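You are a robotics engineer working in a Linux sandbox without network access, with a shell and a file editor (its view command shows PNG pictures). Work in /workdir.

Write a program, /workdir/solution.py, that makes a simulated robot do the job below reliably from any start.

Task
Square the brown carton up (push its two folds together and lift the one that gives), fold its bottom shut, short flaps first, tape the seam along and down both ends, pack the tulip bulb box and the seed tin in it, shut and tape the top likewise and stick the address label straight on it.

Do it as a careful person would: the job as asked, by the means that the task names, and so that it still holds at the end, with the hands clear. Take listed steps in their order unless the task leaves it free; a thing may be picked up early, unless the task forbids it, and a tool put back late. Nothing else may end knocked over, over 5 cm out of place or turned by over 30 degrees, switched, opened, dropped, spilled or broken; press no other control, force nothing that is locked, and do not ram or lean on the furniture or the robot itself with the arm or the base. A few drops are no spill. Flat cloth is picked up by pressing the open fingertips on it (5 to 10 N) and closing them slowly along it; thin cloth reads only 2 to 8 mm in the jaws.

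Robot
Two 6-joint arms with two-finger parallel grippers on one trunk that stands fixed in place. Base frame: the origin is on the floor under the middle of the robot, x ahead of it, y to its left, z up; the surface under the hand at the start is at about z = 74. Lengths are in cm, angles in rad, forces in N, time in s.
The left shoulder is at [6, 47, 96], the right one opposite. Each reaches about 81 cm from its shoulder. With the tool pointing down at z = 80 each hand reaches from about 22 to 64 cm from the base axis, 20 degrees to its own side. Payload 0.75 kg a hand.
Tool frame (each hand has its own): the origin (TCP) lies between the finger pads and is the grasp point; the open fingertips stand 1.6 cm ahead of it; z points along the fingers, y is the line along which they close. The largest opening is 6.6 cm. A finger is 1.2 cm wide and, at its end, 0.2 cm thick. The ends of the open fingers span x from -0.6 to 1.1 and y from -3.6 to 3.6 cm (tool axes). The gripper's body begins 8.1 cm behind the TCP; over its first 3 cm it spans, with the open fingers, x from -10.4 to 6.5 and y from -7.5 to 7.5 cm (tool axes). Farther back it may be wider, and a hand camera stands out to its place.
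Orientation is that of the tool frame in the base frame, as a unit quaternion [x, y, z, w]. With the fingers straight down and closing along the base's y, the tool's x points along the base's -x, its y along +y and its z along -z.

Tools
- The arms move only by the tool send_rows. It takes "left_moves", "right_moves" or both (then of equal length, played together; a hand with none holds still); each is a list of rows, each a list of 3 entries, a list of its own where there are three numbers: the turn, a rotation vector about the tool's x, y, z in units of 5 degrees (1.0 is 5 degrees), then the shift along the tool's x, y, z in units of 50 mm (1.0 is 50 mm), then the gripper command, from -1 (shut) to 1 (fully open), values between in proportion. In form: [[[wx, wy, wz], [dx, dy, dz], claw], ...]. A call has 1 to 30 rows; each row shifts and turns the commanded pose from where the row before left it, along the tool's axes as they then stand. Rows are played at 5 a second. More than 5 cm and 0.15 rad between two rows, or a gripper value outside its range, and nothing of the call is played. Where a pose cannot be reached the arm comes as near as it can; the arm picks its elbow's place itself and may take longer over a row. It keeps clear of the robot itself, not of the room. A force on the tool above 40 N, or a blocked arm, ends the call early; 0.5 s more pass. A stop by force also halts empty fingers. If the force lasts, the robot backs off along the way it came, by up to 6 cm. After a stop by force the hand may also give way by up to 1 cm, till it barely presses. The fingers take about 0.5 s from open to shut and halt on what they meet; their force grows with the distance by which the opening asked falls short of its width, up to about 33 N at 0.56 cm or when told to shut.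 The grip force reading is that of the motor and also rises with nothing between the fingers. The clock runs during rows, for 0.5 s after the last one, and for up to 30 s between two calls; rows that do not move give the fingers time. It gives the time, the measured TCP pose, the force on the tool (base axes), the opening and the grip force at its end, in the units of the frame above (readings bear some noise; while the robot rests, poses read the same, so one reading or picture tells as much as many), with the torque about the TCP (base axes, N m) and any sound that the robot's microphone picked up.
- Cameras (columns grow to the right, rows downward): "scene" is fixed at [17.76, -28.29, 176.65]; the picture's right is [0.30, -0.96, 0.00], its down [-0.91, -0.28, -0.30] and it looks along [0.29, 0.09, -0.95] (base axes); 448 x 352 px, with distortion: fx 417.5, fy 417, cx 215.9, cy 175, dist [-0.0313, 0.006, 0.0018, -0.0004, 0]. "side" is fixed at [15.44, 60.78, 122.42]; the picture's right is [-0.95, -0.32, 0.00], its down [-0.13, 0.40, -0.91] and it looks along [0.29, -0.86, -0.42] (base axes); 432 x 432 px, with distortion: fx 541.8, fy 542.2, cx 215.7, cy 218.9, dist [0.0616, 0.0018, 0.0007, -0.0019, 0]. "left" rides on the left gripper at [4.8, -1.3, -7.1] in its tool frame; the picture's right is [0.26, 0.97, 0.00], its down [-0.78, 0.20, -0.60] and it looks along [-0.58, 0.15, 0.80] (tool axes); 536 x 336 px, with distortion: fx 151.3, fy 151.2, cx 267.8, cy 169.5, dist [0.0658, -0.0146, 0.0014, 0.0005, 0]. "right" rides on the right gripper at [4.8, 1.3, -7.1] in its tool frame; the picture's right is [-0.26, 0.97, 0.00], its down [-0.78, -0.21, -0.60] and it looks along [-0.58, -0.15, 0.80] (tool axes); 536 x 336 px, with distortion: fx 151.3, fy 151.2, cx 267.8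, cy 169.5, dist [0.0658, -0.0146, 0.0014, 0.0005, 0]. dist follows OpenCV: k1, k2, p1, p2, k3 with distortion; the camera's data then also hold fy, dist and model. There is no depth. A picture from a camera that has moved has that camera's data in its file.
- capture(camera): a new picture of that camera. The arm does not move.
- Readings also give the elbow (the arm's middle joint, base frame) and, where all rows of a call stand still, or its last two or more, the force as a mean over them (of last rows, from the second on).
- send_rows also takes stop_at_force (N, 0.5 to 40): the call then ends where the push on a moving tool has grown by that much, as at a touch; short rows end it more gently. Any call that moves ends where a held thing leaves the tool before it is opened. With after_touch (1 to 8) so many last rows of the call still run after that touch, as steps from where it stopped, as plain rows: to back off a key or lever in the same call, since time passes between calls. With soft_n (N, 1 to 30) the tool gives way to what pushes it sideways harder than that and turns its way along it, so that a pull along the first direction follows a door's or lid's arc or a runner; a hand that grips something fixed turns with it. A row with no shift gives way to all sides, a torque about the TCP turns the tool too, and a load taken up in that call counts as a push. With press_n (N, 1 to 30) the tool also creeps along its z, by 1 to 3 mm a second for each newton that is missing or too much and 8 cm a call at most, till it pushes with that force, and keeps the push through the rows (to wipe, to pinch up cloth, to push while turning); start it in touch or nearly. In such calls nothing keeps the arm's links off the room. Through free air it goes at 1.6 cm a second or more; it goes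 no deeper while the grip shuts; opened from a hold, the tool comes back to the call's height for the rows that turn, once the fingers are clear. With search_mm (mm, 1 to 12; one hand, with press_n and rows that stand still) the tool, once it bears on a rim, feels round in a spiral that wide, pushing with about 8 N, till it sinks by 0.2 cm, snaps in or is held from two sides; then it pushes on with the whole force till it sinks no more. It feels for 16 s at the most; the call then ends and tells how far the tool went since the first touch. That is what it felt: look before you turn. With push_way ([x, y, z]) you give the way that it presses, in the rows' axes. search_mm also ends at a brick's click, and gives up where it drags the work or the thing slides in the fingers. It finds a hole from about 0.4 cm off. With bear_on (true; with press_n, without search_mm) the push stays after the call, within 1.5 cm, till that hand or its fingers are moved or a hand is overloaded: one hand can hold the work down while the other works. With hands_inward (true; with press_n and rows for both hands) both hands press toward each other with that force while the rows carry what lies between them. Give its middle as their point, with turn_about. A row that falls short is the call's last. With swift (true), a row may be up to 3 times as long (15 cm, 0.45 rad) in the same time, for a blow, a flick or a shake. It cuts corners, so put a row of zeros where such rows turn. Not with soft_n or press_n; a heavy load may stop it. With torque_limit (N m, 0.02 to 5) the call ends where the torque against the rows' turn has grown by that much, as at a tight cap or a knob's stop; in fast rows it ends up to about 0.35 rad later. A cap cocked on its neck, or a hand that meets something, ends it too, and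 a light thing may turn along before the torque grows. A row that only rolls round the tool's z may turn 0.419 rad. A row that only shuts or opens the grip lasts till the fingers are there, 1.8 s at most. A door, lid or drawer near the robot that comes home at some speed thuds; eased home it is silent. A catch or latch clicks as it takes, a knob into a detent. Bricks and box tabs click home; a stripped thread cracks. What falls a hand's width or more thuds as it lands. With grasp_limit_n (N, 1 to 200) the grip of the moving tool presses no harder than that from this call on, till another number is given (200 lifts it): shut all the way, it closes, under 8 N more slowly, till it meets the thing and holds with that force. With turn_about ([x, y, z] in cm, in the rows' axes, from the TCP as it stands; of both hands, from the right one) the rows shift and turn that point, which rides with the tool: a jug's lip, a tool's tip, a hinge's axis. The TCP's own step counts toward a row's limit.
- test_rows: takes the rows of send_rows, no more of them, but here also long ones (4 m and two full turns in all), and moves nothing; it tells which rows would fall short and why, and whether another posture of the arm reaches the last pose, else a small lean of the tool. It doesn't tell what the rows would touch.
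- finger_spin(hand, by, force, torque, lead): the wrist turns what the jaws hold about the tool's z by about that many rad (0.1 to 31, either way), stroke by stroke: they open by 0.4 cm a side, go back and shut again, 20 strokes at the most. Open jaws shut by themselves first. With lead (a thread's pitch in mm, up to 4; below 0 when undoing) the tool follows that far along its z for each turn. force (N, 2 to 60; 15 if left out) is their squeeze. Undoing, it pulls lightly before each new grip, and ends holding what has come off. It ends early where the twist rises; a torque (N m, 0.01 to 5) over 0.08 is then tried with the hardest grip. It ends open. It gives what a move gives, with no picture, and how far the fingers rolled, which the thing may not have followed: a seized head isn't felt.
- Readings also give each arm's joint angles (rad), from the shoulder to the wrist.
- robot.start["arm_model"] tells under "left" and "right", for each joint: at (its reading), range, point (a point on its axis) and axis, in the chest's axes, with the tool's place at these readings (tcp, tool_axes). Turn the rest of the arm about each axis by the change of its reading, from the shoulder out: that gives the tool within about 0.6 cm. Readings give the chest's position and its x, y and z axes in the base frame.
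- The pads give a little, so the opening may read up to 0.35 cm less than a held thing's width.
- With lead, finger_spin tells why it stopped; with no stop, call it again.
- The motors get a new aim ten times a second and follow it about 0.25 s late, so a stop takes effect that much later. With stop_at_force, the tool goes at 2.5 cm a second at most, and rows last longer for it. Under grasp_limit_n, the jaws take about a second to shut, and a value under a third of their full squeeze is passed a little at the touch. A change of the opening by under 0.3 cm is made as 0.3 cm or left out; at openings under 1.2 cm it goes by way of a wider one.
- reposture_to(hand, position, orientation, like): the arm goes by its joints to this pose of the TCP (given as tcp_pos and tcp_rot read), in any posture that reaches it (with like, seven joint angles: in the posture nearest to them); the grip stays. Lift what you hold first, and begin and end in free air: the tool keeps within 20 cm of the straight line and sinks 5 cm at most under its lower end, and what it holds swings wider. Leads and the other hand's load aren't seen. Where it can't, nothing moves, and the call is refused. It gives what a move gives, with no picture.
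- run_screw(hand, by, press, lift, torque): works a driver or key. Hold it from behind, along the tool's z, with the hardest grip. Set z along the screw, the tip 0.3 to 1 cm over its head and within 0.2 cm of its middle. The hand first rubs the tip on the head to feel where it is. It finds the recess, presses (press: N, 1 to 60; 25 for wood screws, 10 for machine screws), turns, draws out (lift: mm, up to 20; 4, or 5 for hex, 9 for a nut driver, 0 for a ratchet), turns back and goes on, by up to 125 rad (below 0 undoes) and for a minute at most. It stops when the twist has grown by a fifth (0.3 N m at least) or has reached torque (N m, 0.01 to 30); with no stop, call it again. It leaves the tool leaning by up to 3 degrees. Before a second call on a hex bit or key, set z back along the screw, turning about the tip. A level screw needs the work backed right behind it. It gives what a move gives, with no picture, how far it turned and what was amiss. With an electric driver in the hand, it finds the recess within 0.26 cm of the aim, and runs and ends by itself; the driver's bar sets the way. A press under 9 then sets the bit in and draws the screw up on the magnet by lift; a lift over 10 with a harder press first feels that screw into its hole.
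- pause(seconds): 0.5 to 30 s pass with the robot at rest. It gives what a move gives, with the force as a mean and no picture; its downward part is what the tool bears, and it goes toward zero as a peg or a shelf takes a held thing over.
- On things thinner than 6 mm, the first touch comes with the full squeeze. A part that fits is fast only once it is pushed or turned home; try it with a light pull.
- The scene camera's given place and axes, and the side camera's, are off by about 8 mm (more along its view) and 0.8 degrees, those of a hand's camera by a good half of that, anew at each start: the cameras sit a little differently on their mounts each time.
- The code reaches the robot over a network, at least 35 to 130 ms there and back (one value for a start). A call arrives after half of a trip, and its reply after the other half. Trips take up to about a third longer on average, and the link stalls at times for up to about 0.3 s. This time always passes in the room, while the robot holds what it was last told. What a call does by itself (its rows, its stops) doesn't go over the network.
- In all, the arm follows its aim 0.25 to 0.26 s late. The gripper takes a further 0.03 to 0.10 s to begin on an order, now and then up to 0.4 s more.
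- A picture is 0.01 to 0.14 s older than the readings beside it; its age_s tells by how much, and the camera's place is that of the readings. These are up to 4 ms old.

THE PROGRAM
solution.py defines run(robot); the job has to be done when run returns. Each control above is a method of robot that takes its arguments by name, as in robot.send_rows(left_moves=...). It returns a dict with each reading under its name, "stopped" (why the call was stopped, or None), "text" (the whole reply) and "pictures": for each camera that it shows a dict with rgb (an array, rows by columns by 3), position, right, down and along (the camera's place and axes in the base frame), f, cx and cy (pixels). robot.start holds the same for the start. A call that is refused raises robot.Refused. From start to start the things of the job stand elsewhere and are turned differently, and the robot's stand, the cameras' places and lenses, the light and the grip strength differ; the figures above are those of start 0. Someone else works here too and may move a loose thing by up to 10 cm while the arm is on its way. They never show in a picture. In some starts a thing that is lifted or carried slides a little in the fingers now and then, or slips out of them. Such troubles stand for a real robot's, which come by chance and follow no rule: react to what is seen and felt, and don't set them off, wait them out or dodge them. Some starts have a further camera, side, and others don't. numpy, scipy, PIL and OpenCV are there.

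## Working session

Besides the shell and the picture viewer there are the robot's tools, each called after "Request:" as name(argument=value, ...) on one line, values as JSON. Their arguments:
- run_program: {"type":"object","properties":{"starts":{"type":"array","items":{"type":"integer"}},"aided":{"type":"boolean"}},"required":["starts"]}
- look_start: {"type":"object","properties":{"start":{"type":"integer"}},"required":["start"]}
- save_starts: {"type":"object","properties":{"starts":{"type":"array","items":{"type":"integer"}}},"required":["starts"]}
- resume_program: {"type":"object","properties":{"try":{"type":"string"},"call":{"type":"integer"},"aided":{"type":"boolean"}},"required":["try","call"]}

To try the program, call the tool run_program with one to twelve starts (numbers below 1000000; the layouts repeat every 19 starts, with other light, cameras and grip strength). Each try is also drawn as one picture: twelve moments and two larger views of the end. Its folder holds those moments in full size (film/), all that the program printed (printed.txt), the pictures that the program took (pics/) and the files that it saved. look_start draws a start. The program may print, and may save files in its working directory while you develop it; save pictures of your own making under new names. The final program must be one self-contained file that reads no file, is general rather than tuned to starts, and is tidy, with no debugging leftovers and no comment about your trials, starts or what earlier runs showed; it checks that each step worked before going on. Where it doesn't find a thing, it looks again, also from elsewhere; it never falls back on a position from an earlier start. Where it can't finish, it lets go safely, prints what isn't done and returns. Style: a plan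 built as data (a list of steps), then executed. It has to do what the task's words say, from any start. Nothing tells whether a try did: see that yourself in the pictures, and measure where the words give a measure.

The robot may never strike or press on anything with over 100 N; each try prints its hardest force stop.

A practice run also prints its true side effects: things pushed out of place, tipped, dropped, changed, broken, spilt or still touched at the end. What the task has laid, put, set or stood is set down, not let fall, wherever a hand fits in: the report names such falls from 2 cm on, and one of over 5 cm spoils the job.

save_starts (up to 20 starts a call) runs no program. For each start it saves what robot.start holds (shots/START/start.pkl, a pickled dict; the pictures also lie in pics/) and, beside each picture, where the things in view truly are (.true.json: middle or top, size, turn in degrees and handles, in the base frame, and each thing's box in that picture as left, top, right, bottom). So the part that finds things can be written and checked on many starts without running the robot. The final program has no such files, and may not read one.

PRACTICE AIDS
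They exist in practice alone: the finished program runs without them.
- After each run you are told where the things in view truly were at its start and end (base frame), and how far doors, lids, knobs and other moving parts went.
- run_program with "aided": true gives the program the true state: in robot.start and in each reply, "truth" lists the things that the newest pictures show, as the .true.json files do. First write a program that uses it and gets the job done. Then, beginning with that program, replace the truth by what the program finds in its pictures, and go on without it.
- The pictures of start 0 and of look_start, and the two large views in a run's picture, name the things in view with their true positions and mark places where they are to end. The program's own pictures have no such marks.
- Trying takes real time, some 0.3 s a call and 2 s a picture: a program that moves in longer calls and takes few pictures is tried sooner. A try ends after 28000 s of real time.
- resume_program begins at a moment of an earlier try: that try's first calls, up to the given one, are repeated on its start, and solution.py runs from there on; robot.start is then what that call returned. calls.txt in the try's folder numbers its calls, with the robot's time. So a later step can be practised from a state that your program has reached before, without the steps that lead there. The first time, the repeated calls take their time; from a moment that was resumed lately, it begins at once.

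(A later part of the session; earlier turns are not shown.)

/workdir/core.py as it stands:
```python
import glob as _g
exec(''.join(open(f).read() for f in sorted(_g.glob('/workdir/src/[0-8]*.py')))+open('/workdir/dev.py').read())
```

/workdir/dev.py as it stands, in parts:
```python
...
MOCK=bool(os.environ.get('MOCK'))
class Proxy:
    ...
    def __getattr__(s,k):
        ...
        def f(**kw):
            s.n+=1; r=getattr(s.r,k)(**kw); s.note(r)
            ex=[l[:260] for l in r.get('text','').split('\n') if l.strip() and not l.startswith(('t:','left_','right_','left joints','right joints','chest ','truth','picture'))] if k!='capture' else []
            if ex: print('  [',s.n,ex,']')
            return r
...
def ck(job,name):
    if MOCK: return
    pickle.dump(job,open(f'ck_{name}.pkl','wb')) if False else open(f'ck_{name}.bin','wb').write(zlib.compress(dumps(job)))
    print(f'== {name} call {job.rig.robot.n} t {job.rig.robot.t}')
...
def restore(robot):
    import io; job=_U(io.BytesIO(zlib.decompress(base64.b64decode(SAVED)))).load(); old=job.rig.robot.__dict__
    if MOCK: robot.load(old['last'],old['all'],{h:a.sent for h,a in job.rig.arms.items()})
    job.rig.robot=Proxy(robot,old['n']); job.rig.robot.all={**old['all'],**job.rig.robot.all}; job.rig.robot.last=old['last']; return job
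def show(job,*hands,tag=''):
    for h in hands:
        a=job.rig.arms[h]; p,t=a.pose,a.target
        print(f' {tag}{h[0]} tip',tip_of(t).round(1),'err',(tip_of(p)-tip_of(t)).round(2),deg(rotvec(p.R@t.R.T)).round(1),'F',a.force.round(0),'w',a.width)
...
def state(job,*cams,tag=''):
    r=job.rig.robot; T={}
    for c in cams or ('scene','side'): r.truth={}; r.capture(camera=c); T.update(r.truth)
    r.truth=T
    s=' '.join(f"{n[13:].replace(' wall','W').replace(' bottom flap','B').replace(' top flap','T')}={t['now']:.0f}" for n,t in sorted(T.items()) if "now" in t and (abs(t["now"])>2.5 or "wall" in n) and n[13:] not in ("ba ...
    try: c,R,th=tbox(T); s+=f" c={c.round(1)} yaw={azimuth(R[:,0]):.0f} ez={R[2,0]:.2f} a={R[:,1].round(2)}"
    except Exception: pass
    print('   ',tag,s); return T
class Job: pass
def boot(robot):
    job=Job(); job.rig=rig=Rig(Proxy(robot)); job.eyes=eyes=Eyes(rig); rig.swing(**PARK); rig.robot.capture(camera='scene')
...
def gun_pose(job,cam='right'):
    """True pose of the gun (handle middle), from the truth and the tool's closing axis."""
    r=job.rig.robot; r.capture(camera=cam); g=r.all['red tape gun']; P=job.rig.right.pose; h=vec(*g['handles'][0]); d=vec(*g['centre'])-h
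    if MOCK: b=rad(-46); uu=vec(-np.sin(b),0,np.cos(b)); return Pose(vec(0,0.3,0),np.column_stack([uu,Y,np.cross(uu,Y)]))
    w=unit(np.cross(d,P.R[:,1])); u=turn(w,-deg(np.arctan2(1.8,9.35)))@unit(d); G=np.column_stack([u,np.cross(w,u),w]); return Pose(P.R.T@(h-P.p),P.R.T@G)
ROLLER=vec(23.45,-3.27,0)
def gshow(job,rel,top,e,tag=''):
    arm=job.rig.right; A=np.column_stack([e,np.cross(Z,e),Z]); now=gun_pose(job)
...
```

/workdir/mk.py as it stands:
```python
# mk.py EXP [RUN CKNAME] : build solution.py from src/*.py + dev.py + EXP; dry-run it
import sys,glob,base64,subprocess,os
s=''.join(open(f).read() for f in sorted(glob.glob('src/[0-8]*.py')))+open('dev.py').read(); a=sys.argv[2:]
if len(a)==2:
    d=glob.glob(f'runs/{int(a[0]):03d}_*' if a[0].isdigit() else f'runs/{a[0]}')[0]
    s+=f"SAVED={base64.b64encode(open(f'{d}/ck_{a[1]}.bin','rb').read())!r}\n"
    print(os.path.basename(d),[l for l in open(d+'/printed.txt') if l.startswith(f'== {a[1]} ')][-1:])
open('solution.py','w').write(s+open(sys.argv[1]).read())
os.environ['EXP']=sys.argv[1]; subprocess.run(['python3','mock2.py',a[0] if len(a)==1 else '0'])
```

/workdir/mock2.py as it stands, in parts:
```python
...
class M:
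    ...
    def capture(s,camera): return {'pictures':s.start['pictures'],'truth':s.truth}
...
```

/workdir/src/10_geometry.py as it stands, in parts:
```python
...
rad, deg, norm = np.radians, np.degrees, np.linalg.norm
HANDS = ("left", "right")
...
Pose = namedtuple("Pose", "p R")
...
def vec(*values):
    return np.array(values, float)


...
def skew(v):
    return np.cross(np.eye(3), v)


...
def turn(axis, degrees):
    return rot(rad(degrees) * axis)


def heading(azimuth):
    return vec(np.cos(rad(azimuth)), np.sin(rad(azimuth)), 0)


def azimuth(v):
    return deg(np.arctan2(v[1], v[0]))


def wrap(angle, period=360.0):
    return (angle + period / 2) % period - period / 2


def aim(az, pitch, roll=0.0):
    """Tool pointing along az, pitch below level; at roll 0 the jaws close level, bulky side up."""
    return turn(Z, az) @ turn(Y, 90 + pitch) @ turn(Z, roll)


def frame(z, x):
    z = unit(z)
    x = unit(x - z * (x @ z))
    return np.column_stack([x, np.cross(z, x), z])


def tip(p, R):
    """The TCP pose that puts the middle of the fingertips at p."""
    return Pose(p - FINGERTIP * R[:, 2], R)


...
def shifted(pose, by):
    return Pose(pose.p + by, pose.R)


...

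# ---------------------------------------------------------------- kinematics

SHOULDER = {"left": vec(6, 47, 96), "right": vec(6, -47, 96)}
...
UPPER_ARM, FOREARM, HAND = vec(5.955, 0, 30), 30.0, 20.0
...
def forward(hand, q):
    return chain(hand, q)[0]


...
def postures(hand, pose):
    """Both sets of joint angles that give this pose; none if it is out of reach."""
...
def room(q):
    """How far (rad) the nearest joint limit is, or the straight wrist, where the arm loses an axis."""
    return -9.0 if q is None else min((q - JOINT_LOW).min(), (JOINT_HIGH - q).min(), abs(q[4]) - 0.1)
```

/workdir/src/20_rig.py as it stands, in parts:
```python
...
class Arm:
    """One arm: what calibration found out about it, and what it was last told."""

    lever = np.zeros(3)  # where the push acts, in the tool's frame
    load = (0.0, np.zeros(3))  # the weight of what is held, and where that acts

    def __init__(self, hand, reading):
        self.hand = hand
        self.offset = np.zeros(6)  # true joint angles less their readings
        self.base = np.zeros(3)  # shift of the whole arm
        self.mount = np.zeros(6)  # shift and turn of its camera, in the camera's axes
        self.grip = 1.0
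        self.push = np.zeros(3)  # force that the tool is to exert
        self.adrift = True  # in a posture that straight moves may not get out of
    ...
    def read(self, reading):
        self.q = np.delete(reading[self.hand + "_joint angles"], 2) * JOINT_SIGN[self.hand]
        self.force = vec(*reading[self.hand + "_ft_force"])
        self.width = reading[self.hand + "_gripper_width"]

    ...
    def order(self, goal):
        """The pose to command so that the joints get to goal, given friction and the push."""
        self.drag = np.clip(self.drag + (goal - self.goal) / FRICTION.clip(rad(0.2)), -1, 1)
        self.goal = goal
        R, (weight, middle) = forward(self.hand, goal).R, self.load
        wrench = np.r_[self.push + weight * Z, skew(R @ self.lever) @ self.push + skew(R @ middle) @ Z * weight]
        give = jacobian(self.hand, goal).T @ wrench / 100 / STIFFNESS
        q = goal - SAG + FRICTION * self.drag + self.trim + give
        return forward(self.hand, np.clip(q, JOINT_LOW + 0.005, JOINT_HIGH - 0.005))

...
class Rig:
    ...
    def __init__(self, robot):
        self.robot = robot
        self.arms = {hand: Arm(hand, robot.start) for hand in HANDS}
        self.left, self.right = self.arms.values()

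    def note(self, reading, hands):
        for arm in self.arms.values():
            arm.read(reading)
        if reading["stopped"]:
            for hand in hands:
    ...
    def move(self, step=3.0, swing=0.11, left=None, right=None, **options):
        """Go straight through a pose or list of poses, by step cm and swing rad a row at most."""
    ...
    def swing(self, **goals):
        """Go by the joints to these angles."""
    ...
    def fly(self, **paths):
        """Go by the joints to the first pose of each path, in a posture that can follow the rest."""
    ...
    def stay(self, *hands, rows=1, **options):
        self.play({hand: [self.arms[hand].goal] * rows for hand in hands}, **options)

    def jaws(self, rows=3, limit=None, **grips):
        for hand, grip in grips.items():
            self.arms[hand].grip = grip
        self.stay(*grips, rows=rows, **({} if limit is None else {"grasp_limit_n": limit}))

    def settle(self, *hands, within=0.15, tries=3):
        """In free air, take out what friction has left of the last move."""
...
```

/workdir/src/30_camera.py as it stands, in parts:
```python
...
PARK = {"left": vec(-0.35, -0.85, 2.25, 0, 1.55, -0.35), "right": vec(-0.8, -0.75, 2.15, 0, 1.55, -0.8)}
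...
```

```bash
cd /workdir && python3 - <<'E'
import re
s=open('src/10_geometry.py').read()
s=s.replace('''def heading(azimuth):
    return vec(np.cos(rad(azimuth)), np.sin(rad(azimuth)), 0)
''','''def sin(degrees):
    return np.sin(rad(degrees))


def cos(degrees):
    return np.cos(rad(degrees))


def heading(azimuth):
    return vec(cos(azimuth), sin(azimuth), 0)
''')
s=s.replace('''# ---------------------------------------------------------------- kinematics
''','''class Place:
    """A level frame: s runs along its yaw, t to the left of that, z up."""

    def __init__(self, p, yaw):
        self.p, self.yaw, self.R = vec(*p), yaw, turn(Z, yaw)

    def way(self, s=0, t=0, z=0):
        return self.R @ vec(s, t, z)

    def at(self, s=0, t=0, z=0):
        return self.p + self.way(s, t, z)

    def moved(self, s=0, t=0, z=0, yaw=0):
        return Place(self.at(s, t, z), self.yaw + yaw)

    def toward(self, other, share):
        return Place(self.p + share * (other.p - self.p), self.yaw + share * wrap(other.yaw - self.yaw))

    def local(self, points):
        return (points - self.p) @ self.R

    def world(self, points):
        return points @ self.R.T + self.p

    def tool(self, s, t, z, az, pitch, roll=0):
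        """The TCP pose with the fingertips at a point of this frame, aimed in this frame."""
        return tip(self.at(s, t, z), aim(self.yaw + az, pitch, roll))


# ---------------------------------------------------------------- kinematics
''')
open('src/10_geometry.py','w').write(s)
s=open('src/20_rig.py').read()
s=s.replace('''    lever = np.zeros(3)  # where the push acts, in the tool's frame
    load = (0.0, np.zeros(3))  # the weight of what is held, and where that acts
''','''    lever = np.zeros(3)  # where the push acts, in the tool's frame
    heft = np.zeros(3)  # weight times lever of what is held, in the tool's frame
''')
s=s.replace('''        R, (weight, middle) = forward(self.hand, goal).R, self.load
        wrench = np.r_[self.push + weight * Z, skew(R @ self.lever) @ self.push + skew(R @ middle) @ Z * weight]
''','''        R = forward(self.hand, goal).R
        wrench = np.r_[self.push, skew(R @ self.lever) @ self.push + skew(R @ self.heft) @ Z]
''')
s=s.replace('''        self.left, self.right = self.arms.values()

    def note(self, reading, hands):
''','''        self.left, self.right = self.arms.values()
        self.heard = ""

    def note(self, reading, hands):
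        self.heard += " ".join(re.findall(r"heard: (.*)", reading["text"])) + " "
''')
s=s.replace('''    def jaws(self''','''    def press(self, rows=2, **pushes):
        self.stay(*pushes, rows=rows, push=pushes)

    def jaws(self''')
open('src/20_rig.py','w').write(s)
E
cat > src/60_close.py <<'E'


# ---------------------------------------------------------------- folding an end shut

def grip_for(width):
    return width / 3.3 - 1


def beside_flap(angle, radius, off):
    """How far inward and up from its crease a point lies that is off the outside of a bent flap."""
    return radius * sin(angle) - off * cos(angle), radius * cos(angle) + off * sin(angle)


def at_short_flap(box, side, angle, az, pitch, off=0.4, up=0):
    inward, z = beside_flap(angle, np.interp(angle, (30, 75, 135, 160), (6.3, 4.0, 3.5, 3.3)), off)
    return box.tool(side * (LONG - inward), 0, z - 0.4 + up, 90 + 90 * side + az, pitch, 90 * side)


def crease_short_flaps(job):
    """Fold both short flaps in at once, so that the pushes cancel, and let them spring back."""
    rig, box = job.rig, job.box

    def both(*stages):
        return {hand: [at_short_flap(box, side, angle, 0, 60, off, up) for angle, off, up in stages]
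                for hand, side in zip(HANDS, (-1, 1))}

    rig.left.grip = rig.right.grip = -1
    rig.fly(**both((0, 3, 8), (0, 2, 0), (105, 0.4, 0)))
    rig.move(**both((0, 2, 0)))
    rig.settle(*HANDS)
    rig.move(step=1, hold=3, **both(*[(angle, 0.4, 0) for angle in range(0, 106, 15)]))
    rig.move(step=2, **both((60, 1, 0), (40, 2.5, 2), (0, 4, 10)))


def pin_short_flaps(job):
    """Overbend the right short flap, hold the left one, and wedge the right fingers between their tips."""
    rig, box = job.rig, job.box

    def left(angle, off=0.4, up=0):
        return at_short_flap(box, -1, angle, -25, np.interp(angle, (45, 100), (20, 25)), off, up)

    def right(angle, off=0.4, up=0):
        return at_short_flap(box, 1, angle, 0, np.interp(angle, (110, 150), (60, 78)), off, up)

    def wedge(z, roll=-90, s=0):
        return box.tool(s, -2.7, z, 180, 90, roll)

    over = [wedge(9, 90, 5), wedge(9, 0, 5), wedge(9, -90, 5), wedge(5), wedge(2)]
    rig.left.grip = rig.right.grip = -1
    rig.fly(left=[left(45, 1, 8), left(100)], right=[right(45, 1, 10), right(150), *over, wedge(-2)])
    rig.move(left=left(45, 1, 1), right=right(45, 1, 1))
    rig.settle(*HANDS, within=0.25)
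    angles = range(60, 151, 15)
    rig.move(step=1, hold=15, push={"left": -4 * Z},
             left=[left(min(angle, 100)) for angle in angles], right=[right(angle) for angle in angles])
    rig.move(left=left(80), push={"left": -2 * Z})
    rig.move(right=[right(120), right(90, 1.5), right(70, 2, 1), *over], swing=0.14)
    rig.settle("right")
    rig.move(right=wedge(-0.6), step=1)
    rig.settle("right")
    rig.jaws(right=grip_for(3.6))
    for width in np.arange(3.92, 6.6, 0.32):
        before = rig.right.width
        rig.jaws(rows=1, right=grip_for(width))
        if rig.right.width - before < 0.17:
            break
    width = rig.right.width
    rig.jaws(rows=1, right=grip_for(width - 0.35))
    rig.jaws(rows=1, right=grip_for(width + 0.08))
    rig.move(right=wedge(-2.2), step=0.5, hold=1, push={"right": -3 * Z})
    rig.move(left=[left(80, 1.2), shifted(left(80, 1.7), box.way(-8))], push={"left": 0 * Z})


def fold_far_flap(job):
    """One left finger folds the far long flap; the other then hooks the far wall."""
    rig, box = job.rig, job.box

    def left(angle, off=0.5, back=0):
        inward, z = beside_flap(angle, np.interp(angle, (30, 90), (6.2, 5.5)), off)
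        pose = box.tool(-5.2 - back, WIDE - inward, z, -27, 26, -13)
        return shifted(pose, 3.4 * pose.R[:, 1])

    rig.move(left=[left(0, 2.5, 12), left(0, 2.5, 3), left(0, 2)], grip={"left": 1})
    rig.settle("left")
    rig.move(left=left(0))
    for angle in (20, 45, 70, 90):
        rig.move(left=left(angle), step=0.7, push={"left": -4.5 * box.way(0, cos(angle), sin(angle))})
    rig.press(left=-7 * Z)
    rig.jaws(rows=2, right=-0.5)
    rig.move(right=[shifted(rig.right.target, box.way(*by)) for by in ((0, 0, 2), (0, -0.5, 5), (8, 0, 14))],
             step=1.5, push={"right": 0 * Z})


def fold_near_flap(job):
    rig, box = job.rig, job.box

    def right(angle, off=0.4):
        inward, z = beside_flap(angle, np.interp(angle, (10, 90), (6.5, 4.5)), off)
        return box.tool(0, inward + 3.3 - WIDE, z, 180, 55)

    rig.right.grip = 1
    rig.fly(right=[shifted(right(0, 2), box.way(2, 0, 10)), right(0, 2), right(90)])
    rig.move(right=right(0, 2))
    rig.settle("right")
    rig.move(right=right(0))
    hook = rig.left.target
    for angle in (20, 45, 70, 90):
        rig.move(left=hook, right=right(angle), step=0.7,
                 push={"left": box.way(0, -4 * cos(angle), -7), "right": 4 * box.way(0, cos(angle), -sin(angle))})
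    rig.press(right=-9 * Z)


def shift_hold(rig, hand, pose, force, grip=1):
    """Lift a hand off the carton and press it down again at pose."""
    rig.press(rows=1, **{hand: 0 * Z})
    rig.move(grip={hand: grip}, **{hand: [shifted(rig.arms[hand].target, 2.5 * Z), shifted(pose, 2.2 * Z)]})
    rig.settle(hand, within=0.25)
    rig.move(step=1, **{hand: pose})
    rig.press(rows=3, **{hand: -force * Z})


def hand_over_flaps(job):
    """Hand over hand, till the left fingers hold both flaps near the right end."""
    rig, box = job.rig, job.box
    shift_hold(rig, "left", box.tool(-6, 0, 0.4, -25, 26), 10)
    shift_hold(rig, "right", box.tool(9.5, 0, 0.4, 180, 50), 8)
    shift_hold(rig, "left", box.tool(5, 0, 0.4, -42, 35), 12)
    rig.move(right=[shifted(rig.right.target, box.way(*by)) for by in ((0, 0, 2), (8, 0, 14))], push={"right": 0 * Z})
E
cat > src/65_tape.py <<'E'


# ---------------------------------------------------------------- taping

def take_gun(job):
    """Pinch the handle from above, and lift it so that the gun swings down in the pinch."""
    rig, gun = job.rig, job.gun

    def hand(s, z, pitch=90, az=0):
        return Pose(gun.at(1 + s, 0, 1 + z), aim(gun.yaw + az, pitch))

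    lift = [hand(2, 14, 70), hand(8, 25, 35), hand(10, 32, 8, 15)]
    rig.right.grip = 1
    rig.fly(right=[hand(0, 20), hand(0, 0), *lift])
    rig.move(right=hand(0, 3))
    rig.settle("right")
    rig.move(right=hand(0, 0), step=1.5)
    rig.jaws(rows=5, limit=200, right=-1)
    rig.move(right=lift, step=2.5, push={"right": 2 * Z})
    rig.right.push = 0 * Z


def note_gun_in_hand(job):
    job.held = held = job.find_gun_in_hand()
    job.rig.right.lever, job.rig.right.heft = held.p + held.R @ ROLLER, held.R @ GUN_HEFT


def with_gun(job, gun):
    """The TCP pose that puts the held gun in a pose."""
    R = gun.R @ job.held.R.T
    return Pose(gun.p - R @ job.held.p, R)


def at_roller(job, s, z, lean, t=0):
    """The TCP pose with the roller's middle at a point over the seam; the gun leans back by lean."""
    R = job.box.R @ turn(Y, -lean) @ np.column_stack([-Z, -X, Y])
    return with_gun(job, Pose(job.box.at(s, t, z) - R @ ROLLER, R))


def roller_place(job):
    pose = job.rig.right.pose
    return job.box.local(pose.p + pose.R @ job.rig.right.lever)


def lay_tape(job):
    """One strip: up the left end, along the seam, down the right end, and cut."""
    rig, box = job.rig, job.box
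    wall, top = LONG + CARD / 2 + ROLLER_RADIUS, CARD / 2 + ROLLER_RADIUS
    side = 0.0

    def roll(s, z, lean, push, step=0.7, **options):
        nonlocal side
        rig.move(right=at_roller(job, s, z, lean, side), step=step, push={"right": box.way(push[0], 0, push[1])}, **options)
        side = np.clip(side - 0.6 * roller_place(job)[1], -2, 2)
        job.trace()

    rig.move(right=[at_roller(job, *stage) for stage in ((22, 16, -30), (6, 20, -10))], step=2.5)
    note_gun_in_hand(job)
    rig.move(right=[at_roller(job, *stage) for stage in ((-12, 16, 0), (-17, 6, 3), (-16, -5, 3))], step=2.5)
    rig.settle("right", within=0.2)
    roll(-wall - 0.5, -5, 3, (0, 0))
    rig.heard = ""
    roll(-wall + 2.5, -5, 3, (3.8, 0), hold=2)
    roll(-wall + 2.5, -3, 3, (3.8, 0))
    roll(-wall, -1, 3, (1, 0))
    roll(-wall + 0.5, top + 0.7, 3, (0.5, 0))
    roll(-8, top + 0.5, 3, (0.5, 0))
    roll(-8, top, 3, (0.5, -4.5), hold=1)
    job.trace(1)
    shift_hold(rig, "left", box.tool(1, 5.7, 0.4, -42, 35), 12, grip=-1)
    job.trace(1)
    for s, lean in ((-4, -8), (0, -20), (4.5, -32), (9, -40)):
        roll(s, top, lean, (0.5, -4.2))
    roll(wall - 0.6, top, -55, (0, -3))
    roll(wall, -0.3, -70, (-1, -1), step=1)
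    for z in (-1, -3, -5):
        roll(wall, z, -75, (-4.3, 0))
    job.trace(1)
    for lean in (-50, -42, -35, -28):
        roll(wall, -5, lean, (-4, 0), step=1.5)
        if "snap" in rig.heard:
            break
    rig.move(right=at_roller(job, wall + 8, -3, lean), step=1.5, push={"right": 0 * Z})
    rig.move(left=[shifted(rig.left.target, by) for by in (3 * Z, box.way(-10, 8, 14))], push={"left": 0 * Z})


def return_gun(job):
    """Stand the gun on its nose and lower the handle till it lies as it lay."""
    rig, gun = job.rig, job.gun
    slant = deg(np.arctan2(job.held.R[0, 0], job.held.R[2, 0]))
    reach = vec(NOSE - job.grasp, 0, 0)

    def hand(dip, pitch, up=0):
        pinch = gun.at(NOSE) + (up + 0.8 * sin(dip)) * Z - gun.R @ turn(Y, dip) @ reach
        R = aim(gun.yaw, pitch)
        return Pose(pinch - PINCH * R[:, 2], R)

    rig.move(right=[shifted(rig.right.target, 10 * Z), hand(55, 55 - slant, 10)], step=2.5)
    rig.move(right=hand(55, 55 - slant, 2), step=2)
    rig.settle("right", within=0.3)
    job.trace(2)
    rig.right.lever, rig.right.heft = np.zeros(3), np.zeros(3)
    rig.move(right=[hand(dip, np.interp(dip, (0, 55), (70, 55 - slant))) for dip in range(55, -1, -11)], step=1.5)
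    job.trace(2)
    rig.jaws(rows=4, right=0.6)
    rig.move(right=shifted(rig.right.target, 14 * Z))
E
cat > src/40_things.py <<'E'


# ---------------------------------------------------------------- the things' measures

CARD, FLAP = 0.35, 7.5
LONG, WIDE, HIGH = 10.68, 7.68, 5.15  # from the carton's middle to its walls' and long flaps' creases
ROLLER, ROLLER_RADIUS = vec(23.45, -3.27, 0), 1.25  # in the gun's frame, from the handle's middle
NOSE = 24.0
GUN_HEFT = vec(45, 4, 0)
PINCH = 0.6  # how far ahead of the TCP a handle pivots
E
cat > src/80_job.py <<'E'


class Job:
    grasp = 0.5
E
python3 - <<'E'
s=open('/workdir/dev.py').read()
s=s.replace("class Job: pass\n","")
s=s.replace("job.rig.robot.last=old['last']; return job","job.rig.robot.last=old['last']; job.rig.heard=''; [a.__dict__.pop('load',0) for a in job.rig.arms.values()]; return job")
s=s.replace("ROLLER=vec(23.45,-3.27,0)\n","")
s+='''
def trace(job,k=0):
    arm=job.rig.right; box=job.box
    if k==1: state(job,'scene','side'); return
    if k==2: job.rig.robot.capture(camera='right'); job.rig.robot.capture(camera='side'); g=job.rig.robot.all['red tape gun']; print('  gun',g['handles'][0],g['yaw'],g['tilt'],g['foot_top_z']); show(job,'right'); return
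    f=lambda P:box.local(P.p+P.R@arm.lever).round(1)
    print('  roller aim',f(arm.target),'joints',f(arm.pose),'F',(box.R.T@arm.force).round(),'wd',arm.width)
Job.trace=trace
def true_held(job):
    h=gun_pose(job); print('  held',h.p.round(2),deg(np.arctan2(h.R[0,0],h.R[2,0])).round(1)); return h
Job.find_gun_in_hand=true_held
def true_box(job,z=None):
    if MOCK: return job.box
    T=job.rig.robot.all; state(job,'scene'); w=T['brown carton']; th=T['brown carton left wall']['now']; yaw=wrap(w['yaw']+90,180)-90; c=vec(*w['centre']); u=heading(yaw+90); u*=np.sign(u@(vec(*T['brown carton inside']['top'])-c))
    c=c+7.68*(cos(th)*heading(w['yaw'])+sin(th)*u); return Place(c+HIGH*Z,yaw)
def true_gun(job):
    g=job.rig.robot.all['red tape gun']; return Place(g['handles'][0],g['yaw'])
'''
open('/workdir/dev.py','w').write(s)
E
cat > e.py <<'E'
@safe
def run(robot):
    job=restore(robot); rig=job.rig; r=rig.robot
    job.box=Place((37.5,-13.7,91.75),-61); job.gun=true_gun(job); print(job.gun.p,job.gun.yaw)
    hand_over_flaps(job); job.box=true_box(job); ck(job,'held')
    take_gun(job); note_gun_in_hand(job); ck(job,'gun')
    lay_tape(job); trace(job,1); ck(job,'taped')
    return_gun(job); rig.swing(**PARK); trace(job,2); state(job); ck(job,'back')
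E
python3 mk.py e.py 62 both
```

```text
[ 39.4 -52.1  76.9] 25.0

d_over_flaps(job); job.box=true_box(job); ck(job,'held')
    ~~~~~~~~~~~~~~~^^^^^
  File "solution.py", line 774, in hand_over_flaps
    shift_hold(rig, "left", box.tool(5, 0, 0.4, -42, 35), 12)
    ~~~~~~~~~~^^^^^^^^^^^^^^^^^^^^^^^^^^^^^^^^^^^^^^^^^^^^^^^
  File "solution.py", line 763, in shift_hold
    rig.move(grip={hand: grip}, **{hand: [shifted(rig.arms[hand].target, 2.5 * Z), shifted(pose, 2.2 * Z)]})
    ~~~~~~~~^^^^^^^^^^^^^^^^^^^^^^^^^^^^^^^^^^^^^^^^^^^^^^^^^^^^^^^^^^^^^^^^^^^^^^^^^^^^^^^^^^^^^^^^^^^^^^^^
  File "solution.py", line 339, in move
    raise Trouble(f"the {hand} hand cannot reach {path[i + 1].p.round()}")
<run_path>.Trouble: the left hand cannot reach [ 40. -17.  95.]

062_start4 ['== both call 183 t 278.8\n']
```

```bash
cd /workdir && python3 - <<'E'
exec(open('core.py').read())
box=Place((37.5,-13.7,91.75),-61)
print(norm(box.p[:2]-SHOULDER['left'][:2]),azimuth(box.p-SHOULDER['left']))
for a in ((-6,0,0.4,-25,26),(5,0,2.6,-42,35),(5,0,0.4,-42,35),(5,0,2.6,-42,28),(5,0,2.6,-35,28),(5,0,2.6,-30,25),(1,5.7,2.6,-42,35),(1,5.7,2.6,-35,28)):
    P=box.tool(*a); w=P.p-HAND*P.R[:,2]-SHOULDER['left']; print(a,norm(w).round(1),[deg(q).round() for q in postures('left',P)][:1],[round(room(q),2) for q in postures('left',P)])
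E
```

```text
68.38669461232938 -62.573141402344646
(-6, 0, 0.4, -25, 26) 45.6 [array([-53.,  31.,  94., -98.,  30., 115.])] [np.float64(0.42), np.float64(0.42)]
(5, 0, 2.6, -42, 35) 62.0 [] []
(5, 0, 0.4, -42, 35) 61.6 [] []
(5, 0, 2.6, -42, 28) 60.8 [] []
(5, 0, 2.6, -35, 28) 59.1 [array([-52.,  58.,  37., -56.,  48.,  69.])] [np.float64(0.21), np.float64(0.21)]
(5, 0, 2.6, -30, 25) 57.4 [array([-53.,  53.,  48., -64.,  38.,  76.])] [np.float64(0.3), np.float64(0.3)]
(1, 5.7, 2.6, -42, 35) 59.3 [array([-45.,  57.,  35., -51.,  63.,  71.])] [np.float64(0.23), np.float64(0.23)]
(1, 5.7, 2.6, -35, 28) 56.4 [array([-46.,  49.,  54., -64.,  49.,  83.])] [np.float64(0.37), np.float64(0.37)]
```

```bash
cd /workdir && sed -i 's/box.tool(5, 0, 0.4, -42, 35)/box.tool(5, 0, 0.4, -35, 28)/' src/60_close.py && sed -i 's/box.tool(1, 5.7, 0.4, -42, 35)/box.tool(1, 5.7, 0.4, -42, 28)/' src/65_tape.py && python3 mk.py e.py 62 both
```

```text
[ 39.4 -52.1  76.9] 25.0
  held [0.  0.3 0. ] 46.0

  File "solution.py", line 956, in run
    try: f(robot)
         ~^^^^^^^
  File "solution.py", line 1006, in run
    lay_tape(job); trace(job,1); ck(job,'taped')
    ~~~~~~~~^^^^^
  File "solution.py", line 832, in lay_tape
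    rig.move(right=[at_roller(job, *stage) for stage in ((22, 16, -30), (6, 20, -10))], step=2.5)
    ~~~~~~~~^^^^^^^^^^^^^^^^^^^^^^^^^^^^^^^^^^^^^^^^^^^^^^^^^^^^^^^^^^^^^^^^^^^^^^^^^^^^^^^^^^^^^
  File "solution.py", line 339, in move
    raise Trouble(f"the {hand} hand cannot reach {path[i + 1].p.round()}")
<run_path>.Trouble: the right hand cannot reach [ 41. -20. 135.]

062_start4 ['== both call 183 t 278.8\n']
```

```bash
cd /workdir && cat > t4.py <<'E'
exec(open('core.py').read())
job=Job()
for c,yaw in (((37.5,-13.7),-61),((35,-8),-62),((31,-10),-66),((38,-6.5),-59)):
  for z0 in (91.75,84.5):
    job.box=Place((*c,z0),yaw); out=[]
    for b in (32,46,56):
      u=vec(sin(b),0,cos(b)); job.held=Pose(vec(0,0.3,0),np.column_stack([u,Y,np.cross(u,Y)])); row=''
      for st in ((22,6,-30,-4),(6,6,-10,-8),(-12,5,0,-8),(-17,3,3,-5),(-16,-5,3,0),(-9.6,-5,3,0),(-11.6,2.2,3,0),(0,1.4,-20,0),(9,1.4,-40,0),(12,-5,-75,0),(12,-5,-28,0)):
        P=at_roller(job,*st); r=max([room(q) for q in postures('right',P)]+[-1]); row+=' X' if r<0 else '%2d'%min(9,int(r*20))
      out.append(row)
    print(c,z0,' |'.join(out))
E
python3 t4.py
```

```text
(37.5, -13.7) 91.75  9 9 9 2 9 9 6 9 9 9 9 | 9 9 9 9 9 9 9 9 9 9 9 | 9 9 9 9 9 9 9 9 9 9 9
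(37.5, -13.7) 84.5  9 9 9 9 9 9 9 9 9 7 9 | 9 9 9 9 9 9 9 9 9 9 9 | 9 9 9 9 9 9 9 4 9 9 9
(35, -8) 91.75  9 9 1 X X 9 X 9 9 9 9 | 9 9 9 X 8 9 5 9 9 9 9 | 9 9 9 7 9 9 9 9 9 9 8
(35, -8) 84.5  9 9 9 0 7 9 6 9 9 9 9 | 9 9 9 9 9 9 9 9 9 9 9 | 9 9 9 9 9 9 9 5 9 9 6
(31, -10) 91.75  9 9 4 X X 9 X 9 9 9 9 | 9 9 9 X 9 9 8 9 9 9 9 | 9 9 9 7 9 9 9 9 9 9 7
(31, -10) 84.5  9 9 9 2 9 9 9 9 9 9 9 | 9 9 9 9 9 9 9 9 9 9 8 | 9 9 9 9 9 9 9 7 9 9 4
(38, -6.5) 91.75  9 9 X X X 6 X 9 9 9 9 | 9 9 9 X 6 9 2 9 9 9 9 | 9 9 9 7 9 9 9 9 9 9 9
(38, -6.5) 84.5  9 9 9 X 4 9 2 9 9 7 9 | 9 9 9 9 9 9 9 9 9 9 9 | 9 9 9 9 9 9 9 4 9 9 7
```

```bash
cd /workdir && python3 - <<'E'
s=open('src/65_tape.py').read()
s=s.replace("((22, 16, -30), (6, 20, -10))","((22, 7, -30, -4), (8, 6, -15, -8))")
s=s.replace("((-12, 16, 0), (-17, 6, 3), (-16, -5, 3))","((-12, 5, -8, -8), (-15.5, 3, -5, -6), (-15.5, -2, 0, -2), (-15, -5, 0))")
s=s.replace("-5, 3, (","-5, 0, (").replace("-3, 3, (","-3, 0, (").replace("-1, 3, (","-1, 0, (").replace(", 3, (0.5",", 0, (0.5")
open('src/65_tape.py','w').write(s)
E
python3 mk.py e.py 62 both
```

```text
mock ok, calls 68 rows 384 min room 0.161 hands near (e.py line: cm) {}
062_start4 ['== both call 183 t 278.8\n']
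```

Request:
resume_program(try="062_start4", call=183, aided=true)

```text
start 4: the program ran to its end; ended at 386 s after 79 calls; force stops 0; side effects: none; picture: runs/071_start4/film.png
truly, at the start (base frame, cm): brown carton middle [36.9, -9.4, 74.2], turned -96.0 degrees; tulip bulb box middle [34.3, 11.4, 77.5], turned -30.0 degrees; brown carton inside top [32.4, -8.9, 81.8], turned -96.0 degrees; seed tin middle [30.4, 23.0, 77.7], turned 141.0 degrees; address label middle [55.1, 17.2, 81.5], turned -88.0 degrees; brown carton left wall middle [37.2, -6.4, 74.8], turned to 2.0 degrees (shut 90.0, open 0.0); brown carton left bottom flap middle [28.8, -5.5, 74.8], turned to 0.0 degrees (shut 90.0, open 0.0); brown carton front bottom flap middle [28.0, -8.4, 74.2], turned to 0.0 degrees (shut 90.0, open 0.0); brown carton back wall middle [35.3, -24.3, 75.1], turned to 178.0 degrees (shut 90.0, open 0.0); brown carton left top flap middle [45.6, -7.3, 74.8], turned to 0.0 degrees (shut 90.0, open 0.0); brown carton back bottom flap middle [26.4, -23.3, 75.1], turned to 0.0 degrees (shut 90.0, open 0.0); brown carton front top flap middle [45.7, -10.3, 74.2], turned to 0.0 degrees (shut 90.0, open 0.0); brown carton right wall middle [35.0, -27.3, 74.4], turned to 2.0 degrees (shut 90.0, open 0.0); brown carton back top flap middle [44.1, -25.2, 75.1], turned to 0.0 degrees (shut 90.0, open 0.0); brown carton right bottom flap middle [26.5, -26.4, 74.4], turned to -0.0 degrees (shut 90.0, open 0.0); label feeder middle [57.7, 17.3, 77.7], turned -88.0 degrees
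truly, at the end (base frame, cm): brown carton middle [31.3, -17.1, 86.6], turned -61.0 degrees; tulip bulb box middle [41.5, 22.5, 77.5], turned -40.0 degrees; brown carton inside top [38.0, -13.3, 91.1], turned -61.0 degrees; seed tin middle [30.4, 23.1, 77.7], turned 142.0 degrees; address label middle [55.1, 17.2, 81.5], turned -88.0 degrees
truly, parts that move: brown carton left wall turns from 90 (shut) to 0 (open) degrees: 2 at the start, 2 to 135 on the way, 88.7 at the end; brown carton left bottom flap turns from 90 (shut) to 0 (open) degrees: 0 at the start, 0 to 105.7 on the way, 89.9 at the end; brown carton front bottom flap turns from 90 (shut) to 0 (open) degrees: 0 at the start, -1.5 to 90.3 on the way, 90.2 at the end; brown carton back wall turns from 90 (shut) to 0 (open) degrees: 178 at the start, 45 to 178 on the way, 91.3 at the end; brown carton left top flap turns from 90 (shut) to 0 (open) degrees: 0 at the start, 0 to 0 on the way, 0 at the end; brown carton back bottom flap turns from 90 (shut) to 0 (open) degrees: 0 at the start, -7.3 to 90.4 on the way, 89.7 at the end; brown carton front top flap turns from 90 (shut) to 0 (open) degrees: 0 at the start, 0 to 6.2 on the way, 4.1 at the end; brown carton right wall turns from 90 (shut) to 0 (open) degrees: 2 at the start, 2 to 135 on the way, 88.7 at the end
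-5.1] F [-6.  5. -2.] wd 2.16
  [ 216 ['heard: rip'] ]
  roller aim [-9.6  0.  -5. ] joints [-8.7  1.  -4.3] F [-13.   5.  -2.] wd 2.36
  [ 217 ['heard: rip'] ]
  roller aim [-9.6 -0.6 -3. ] joints [-8.1  0.8 -2.2] F [-8.  2. -8.] wd 2.44
  roller aim [-12.1  -1.1  -1. ] joints [-10.8  -0.5  -0.6] F [ 3. -4. -7.] wd 2.18
  roller aim [-11.6  -0.8   2.1] joints [-10.7  -0.4   2.5] F [ 5. -5. -9.] wd 2.16
  [ 220 ['heard: rip'] ]
  roller aim [-8.  -0.5  1.9] joints [-7.2 -0.3  2.4] F [-6.  6.  1.] wd 2.16
  [ 221 ['heard: rip'] ]
  roller aim [-8.  -0.4  1.4] joints [-7.9 -0.7  2. ] F [-4.  4.  8.] wd 2.16
     backB=89 frontB=90 frontT=4 leftB=90 leftW=89 rightB=90 c=[ 37.8 -13.6  86.6] yaw=-61 ez=0.00 a=[ 0.  0. -1.]
     backB=90 frontB=90 leftB=90 leftW=89 rightB=90 c=[ 37.8 -13.6  86.6] yaw=-61 ez=0.00 a=[ 0.  0. -1.]
  [ 231 ['heard: rip'] ]
  roller aim [-4.   0.1  1.4] joints [-3.7 -0.3  1.9] F [-3.  5.  4.] wd 2.16
  [ 232 ['heard: rip, rip'] ]
  roller aim [0.  0.3 1.4] joints [1.9 0.4 2. ] F [-1.  5.  4.] wd 2.16
  [ 233 ['heard: rip, rip'] ]
  roller aim [4.5 0.  1.4] joints [ 6.3 -0.4  1.3] F [-1. -1.  7.] wd 2.18
  [ 234 ['heard: rip, rip'] ]
  roller aim [9.  0.3 1.4] joints [11.3 -0.5  0.8] F [-3. -3.  1.] wd 2.24
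  roller aim [11.5  0.6  1.4] joints [14.  -0.4 -0.9] F [-4. -4. -6.] wd 2.16
  roller aim [12.1  0.8 -0.3] joints [12.9  1.1 -0.5] F [-4. -3. -4.] wd 2.16
  roller aim [12.1  0.2 -1. ] joints [12.3  0.8 -0.1] F [ 6.  1. -2.] wd 2.24
  roller aim [12.1 -0.3 -3. ] joints [12.2  0.2 -1.8] F [ 6.  1. -3.] wd 2.26
  roller aim [12.1 -0.5 -5. ] joints [12.2  0.2 -4. ] F [ 5.  0. -2.] wd 2.26
     backB=90 frontB=90 leftB=90 leftW=89 rightB=90 c=[ 38.2 -13.4  86.6] yaw=-61 ez=0.00 a=[ 0.  0. -1.]
  roller aim [12.1 -0.6 -5. ] joints [11.4  1.  -2.7] F [ 9.  4. -5.] wd 2.26
  [ 243 ['heard: snap'] ]
  roller aim [12.1 -1.1 -5. ] joints [11.2  0.9 -2.6] F [ 9.  5. -5.] wd 2.26
     backB=90 frontB=90 leftB=90 leftW=89 rightB=90 c=[ 38.1 -13.4  86.6] yaw=-61 ez=0.00 a=[ 0.  0. -1.]
== taped call 247 t 367.5
  gun [49.6, -47.0, 98.8] 24.0 60 [75.8, 105.6]
 r tip [ 49.8 -47.2  98.6] err [0.1  0.06 0.03] [-0.4 -0.1 -0.2] F [ 0. -1. -3.] w 2.16
  gun [40.9, -51.9, 77.0] 26.0 1 [73.9, 80.0]
 r tip [ 40.2 -51.7  76. ] err [ 1.06 -0.26  0.78] [-0.1 -2.5 -0.4] F [-6. -1.  7.] w 2.18
  gun [41.0, -52.0, 76.9] 26.0 0 [74.0, 79.8]
 r tip [ 17.7 -59.2 105.8] err [-0.26  0.01  0.28] [-0.5 -2.1 -0.2] F [ 0. -0. -3.] w 5.28
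     
== back call 262 t 385.2
```

```bash
cd /workdir && head -c 1500 runs/071_start4/printed.txt; ls runs/071_start4/pics/*.png | xargs -n1 basename | tr '\n' ' '; python3 - <<'E'
import glob
from PIL import Image
F=sorted(glob.glob('/workdir/runs/071_start4/pics/*.png'))
S=[f for f in F if 'scene' in f]; D=[f for f in F if 'side' in f]; R=[f for f in F if 'right' in f]
M=Image.new('RGB',(1100,680))
M.paste(Image.open(S[-1]).crop((170,130,340,290)).resize((360,340),Image.LANCZOS),(0,0))
M.paste(Image.open(D[-1]).crop((110,110,330,330)).resize((340,340),Image.LANCZOS),(360,0))
M.paste(Image.open(D[2]).crop((40,0,400,360)).resize((340,340),Image.LANCZOS),(700,0))
M.paste(Image.open(R[1]),(0,340)); M.paste(Image.open(R[2]),(540,340)); M.save('/workdir/v/a.png')
E
```

```text
[ 39.4 -52.1  76.9] 25.0
     backB=87 backT=-3 frontB=90 frontT=6 leftB=90 leftW=89 rightB=90 c=[ 37.6 -13.7  86.6] yaw=-61 ez=0.00 a=[ 0.  0. -1.]
== held call 201 t 297.6
  held [-0.65  0.13  0.89] 41.8
== gun call 209 t 312.0
  held [-0.6   0.14  0.46] 42.8
  roller aim [-12.6  -0.   -5. ] joints [-12.6  -0.   -5.1] F [-6.  5. -2.] wd 2.16
  [ 216 ['heard: rip'] ]
  roller aim [-9.6  0.  -5. ] joints [-8.7  1.  -4.3] F [-13.   5.  -2.] wd 2.36
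  [ 217 ['heard: rip'] ]
  roller aim [-9.6 -0.6 -3. ] joints [-8.1  0.8 -2.2] F [-8.  2. -8.] wd 2.44
  roller aim [-12.1  -1.1  -1. ] joints [-10.8  -0.5  -0.6] F [ 3. -4. -7.] wd 2.18
  roller aim [-11.6  -0.8   2.1] joints [-10.7  -0.4   2.5] F [ 5. -5. -9.] wd 2.16
  [ 220 ['heard: rip'] ]
  roller aim [-8.  -0.5  1.9] joints [-7.2 -0.3  2.4] F [-6.  6.  1.] wd 2.16
  [ 221 ['heard: rip'] ]
  roller aim [-8.  -0.4  1.4] joints [-7.9 -0.7  2. ] F [-4.  4.  8.] wd 2.16
     backB=89 frontB=90 frontT=4 leftB=90 leftW=89 rightB=90 c=[ 37.8 -13.6  86.6] yaw=-61 ez=0.00 a=[ 0.  0. -1.]
     backB=90 frontB=90 leftB=90 leftW=89 rightB=90 c=[ 37.8 -13.6  86.6] yaw=-61 ez=0.00 a=[ 0.  0. -1.]
  [ 231 ['heard: rip'] ]
  roller aim [-4.   0.1  1.4] joints [-3.7 -0.3  1.9] F [-3.  5.  4.] wd 2.16
  [ 232 ['heard: rip, rip'] ]
  roller aim [0.  0.3 1.4] joints [1.9 0.4 2. ] F [-1.  5.  4.] wd 2.16
  [ 233 ['heard: rip, rip'] ]
  roller aim [4.5 0.  1.4] joints [ 6.3 -0.4  1.3] F [-1. -1.  7.] wd 2.18
  [ 234 ['heard: rip, rip'] ]
  roller a236_scene.png 244_right.png 247_right.png 259_scene.png 260_side.png 266_scene.png 267_side.png 278_scene.png 279_side.png 284_scene.png 285_side.png 289_right.png 290_side.png 292_right.png 293_side.png 297_right.png 298_side.png 299_scene.png 300_side.png 
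```

View /workdir/v/a.png

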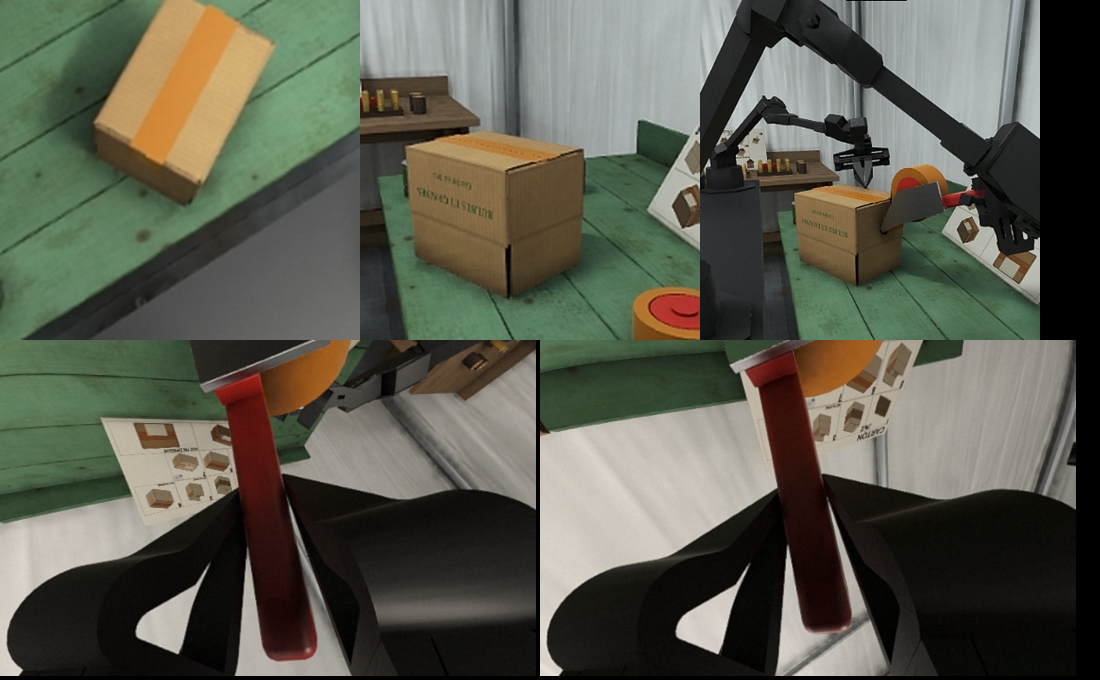

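```bash
cd /workdir
python3 - <<'E'
s=open('src/65_tape.py').read()
a=s.index('    roll(-wall - 0.5, -5'); b=s.index('    for lean in (-50')
s=s[:a]+'''    roll(-wall - 0.5, -6, -3, (0, 0))
    rig.heard = ""
    roll(-wall + 2, -6, -3, (3.8, 0), hold=2)
    for z in (-5, -4, -3, -2, -1):
        roll(-wall + 2, z, -3, (3.8, 0))
    roll(-wall + 1, 0, -3, (2, 0))
    roll(-wall + 1, top + 0.3, -3, (0.5, 0))
    roll(-9.3, top + 0.3, -3, (0.5, 0))
    roll(-9.3, top, -3, (0.5, -4.5), hold=1)
    roll(-8, top, -3, (0.5, -4.5), hold=1)
    shift_hold(rig, "left", box.tool(1, 5.7, 0.4, -42, 28), 12, grip=-1)
    for s, lean in ((-4, -8), (0, -18), (4, -28), (7, -35), (9, -40)):
        roll(s, top, lean, (0, -4.2))
    roll(wall - 0.6, top, -60, (0, -1))
    roll(wall, 0, -80, (-1, 0), step=1)
    for z in (-0.5, -1.5, -2.5, -3.5, -4.5, -5.5, -6.5):
        roll(wall, z, -84, (-5, 0))
    job.trace(1)
'''+s[b:]
s=s.replace("roll(wall, -5, lean","roll(wall, -6.5, lean")
open('src/65_tape.py','w').write(s)
s=open('dev.py').read()
s=s.replace("if ex: print('  [',s.n,ex,']')","if ex: print('  [',s.n,ex,']') if 'heard' not in ex[0] or len(ex)>1 else print(ex[0][7:].upper(),end=' ')")
s=s.replace("print('  roller aim',f(arm.target),'joints',f(arm.pose),'F',(box.R.T@arm.force).round(),'wd',arm.width)","print('  ',f(arm.target),f(arm.pose),(box.R.T@arm.force).round(),arm.width)")
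open('dev.py','w').write(s)
E
cat > e.py <<'E'
@safe
def run(robot):
    job=restore(robot); rig=job.rig; r=rig.robot
    lay_tape(job); trace(job,1); ck(job,'taped')
    return_gun(job); rig.swing(**PARK); job.box=true_box(job)
    rig.fly(left=job.box.tool(-22,0,-2,-20,20)); r.capture(camera='left'); rig.swing(**PARK); state(job); ck(job,'back')
E
python3 mk.py e.py 71 gun
```

```text
mock ok, calls 53 rows 297 min room 0.174 hands near (e.py line: cm) {}
071_start4 ['== gun call 209 t 312.0\n']
```

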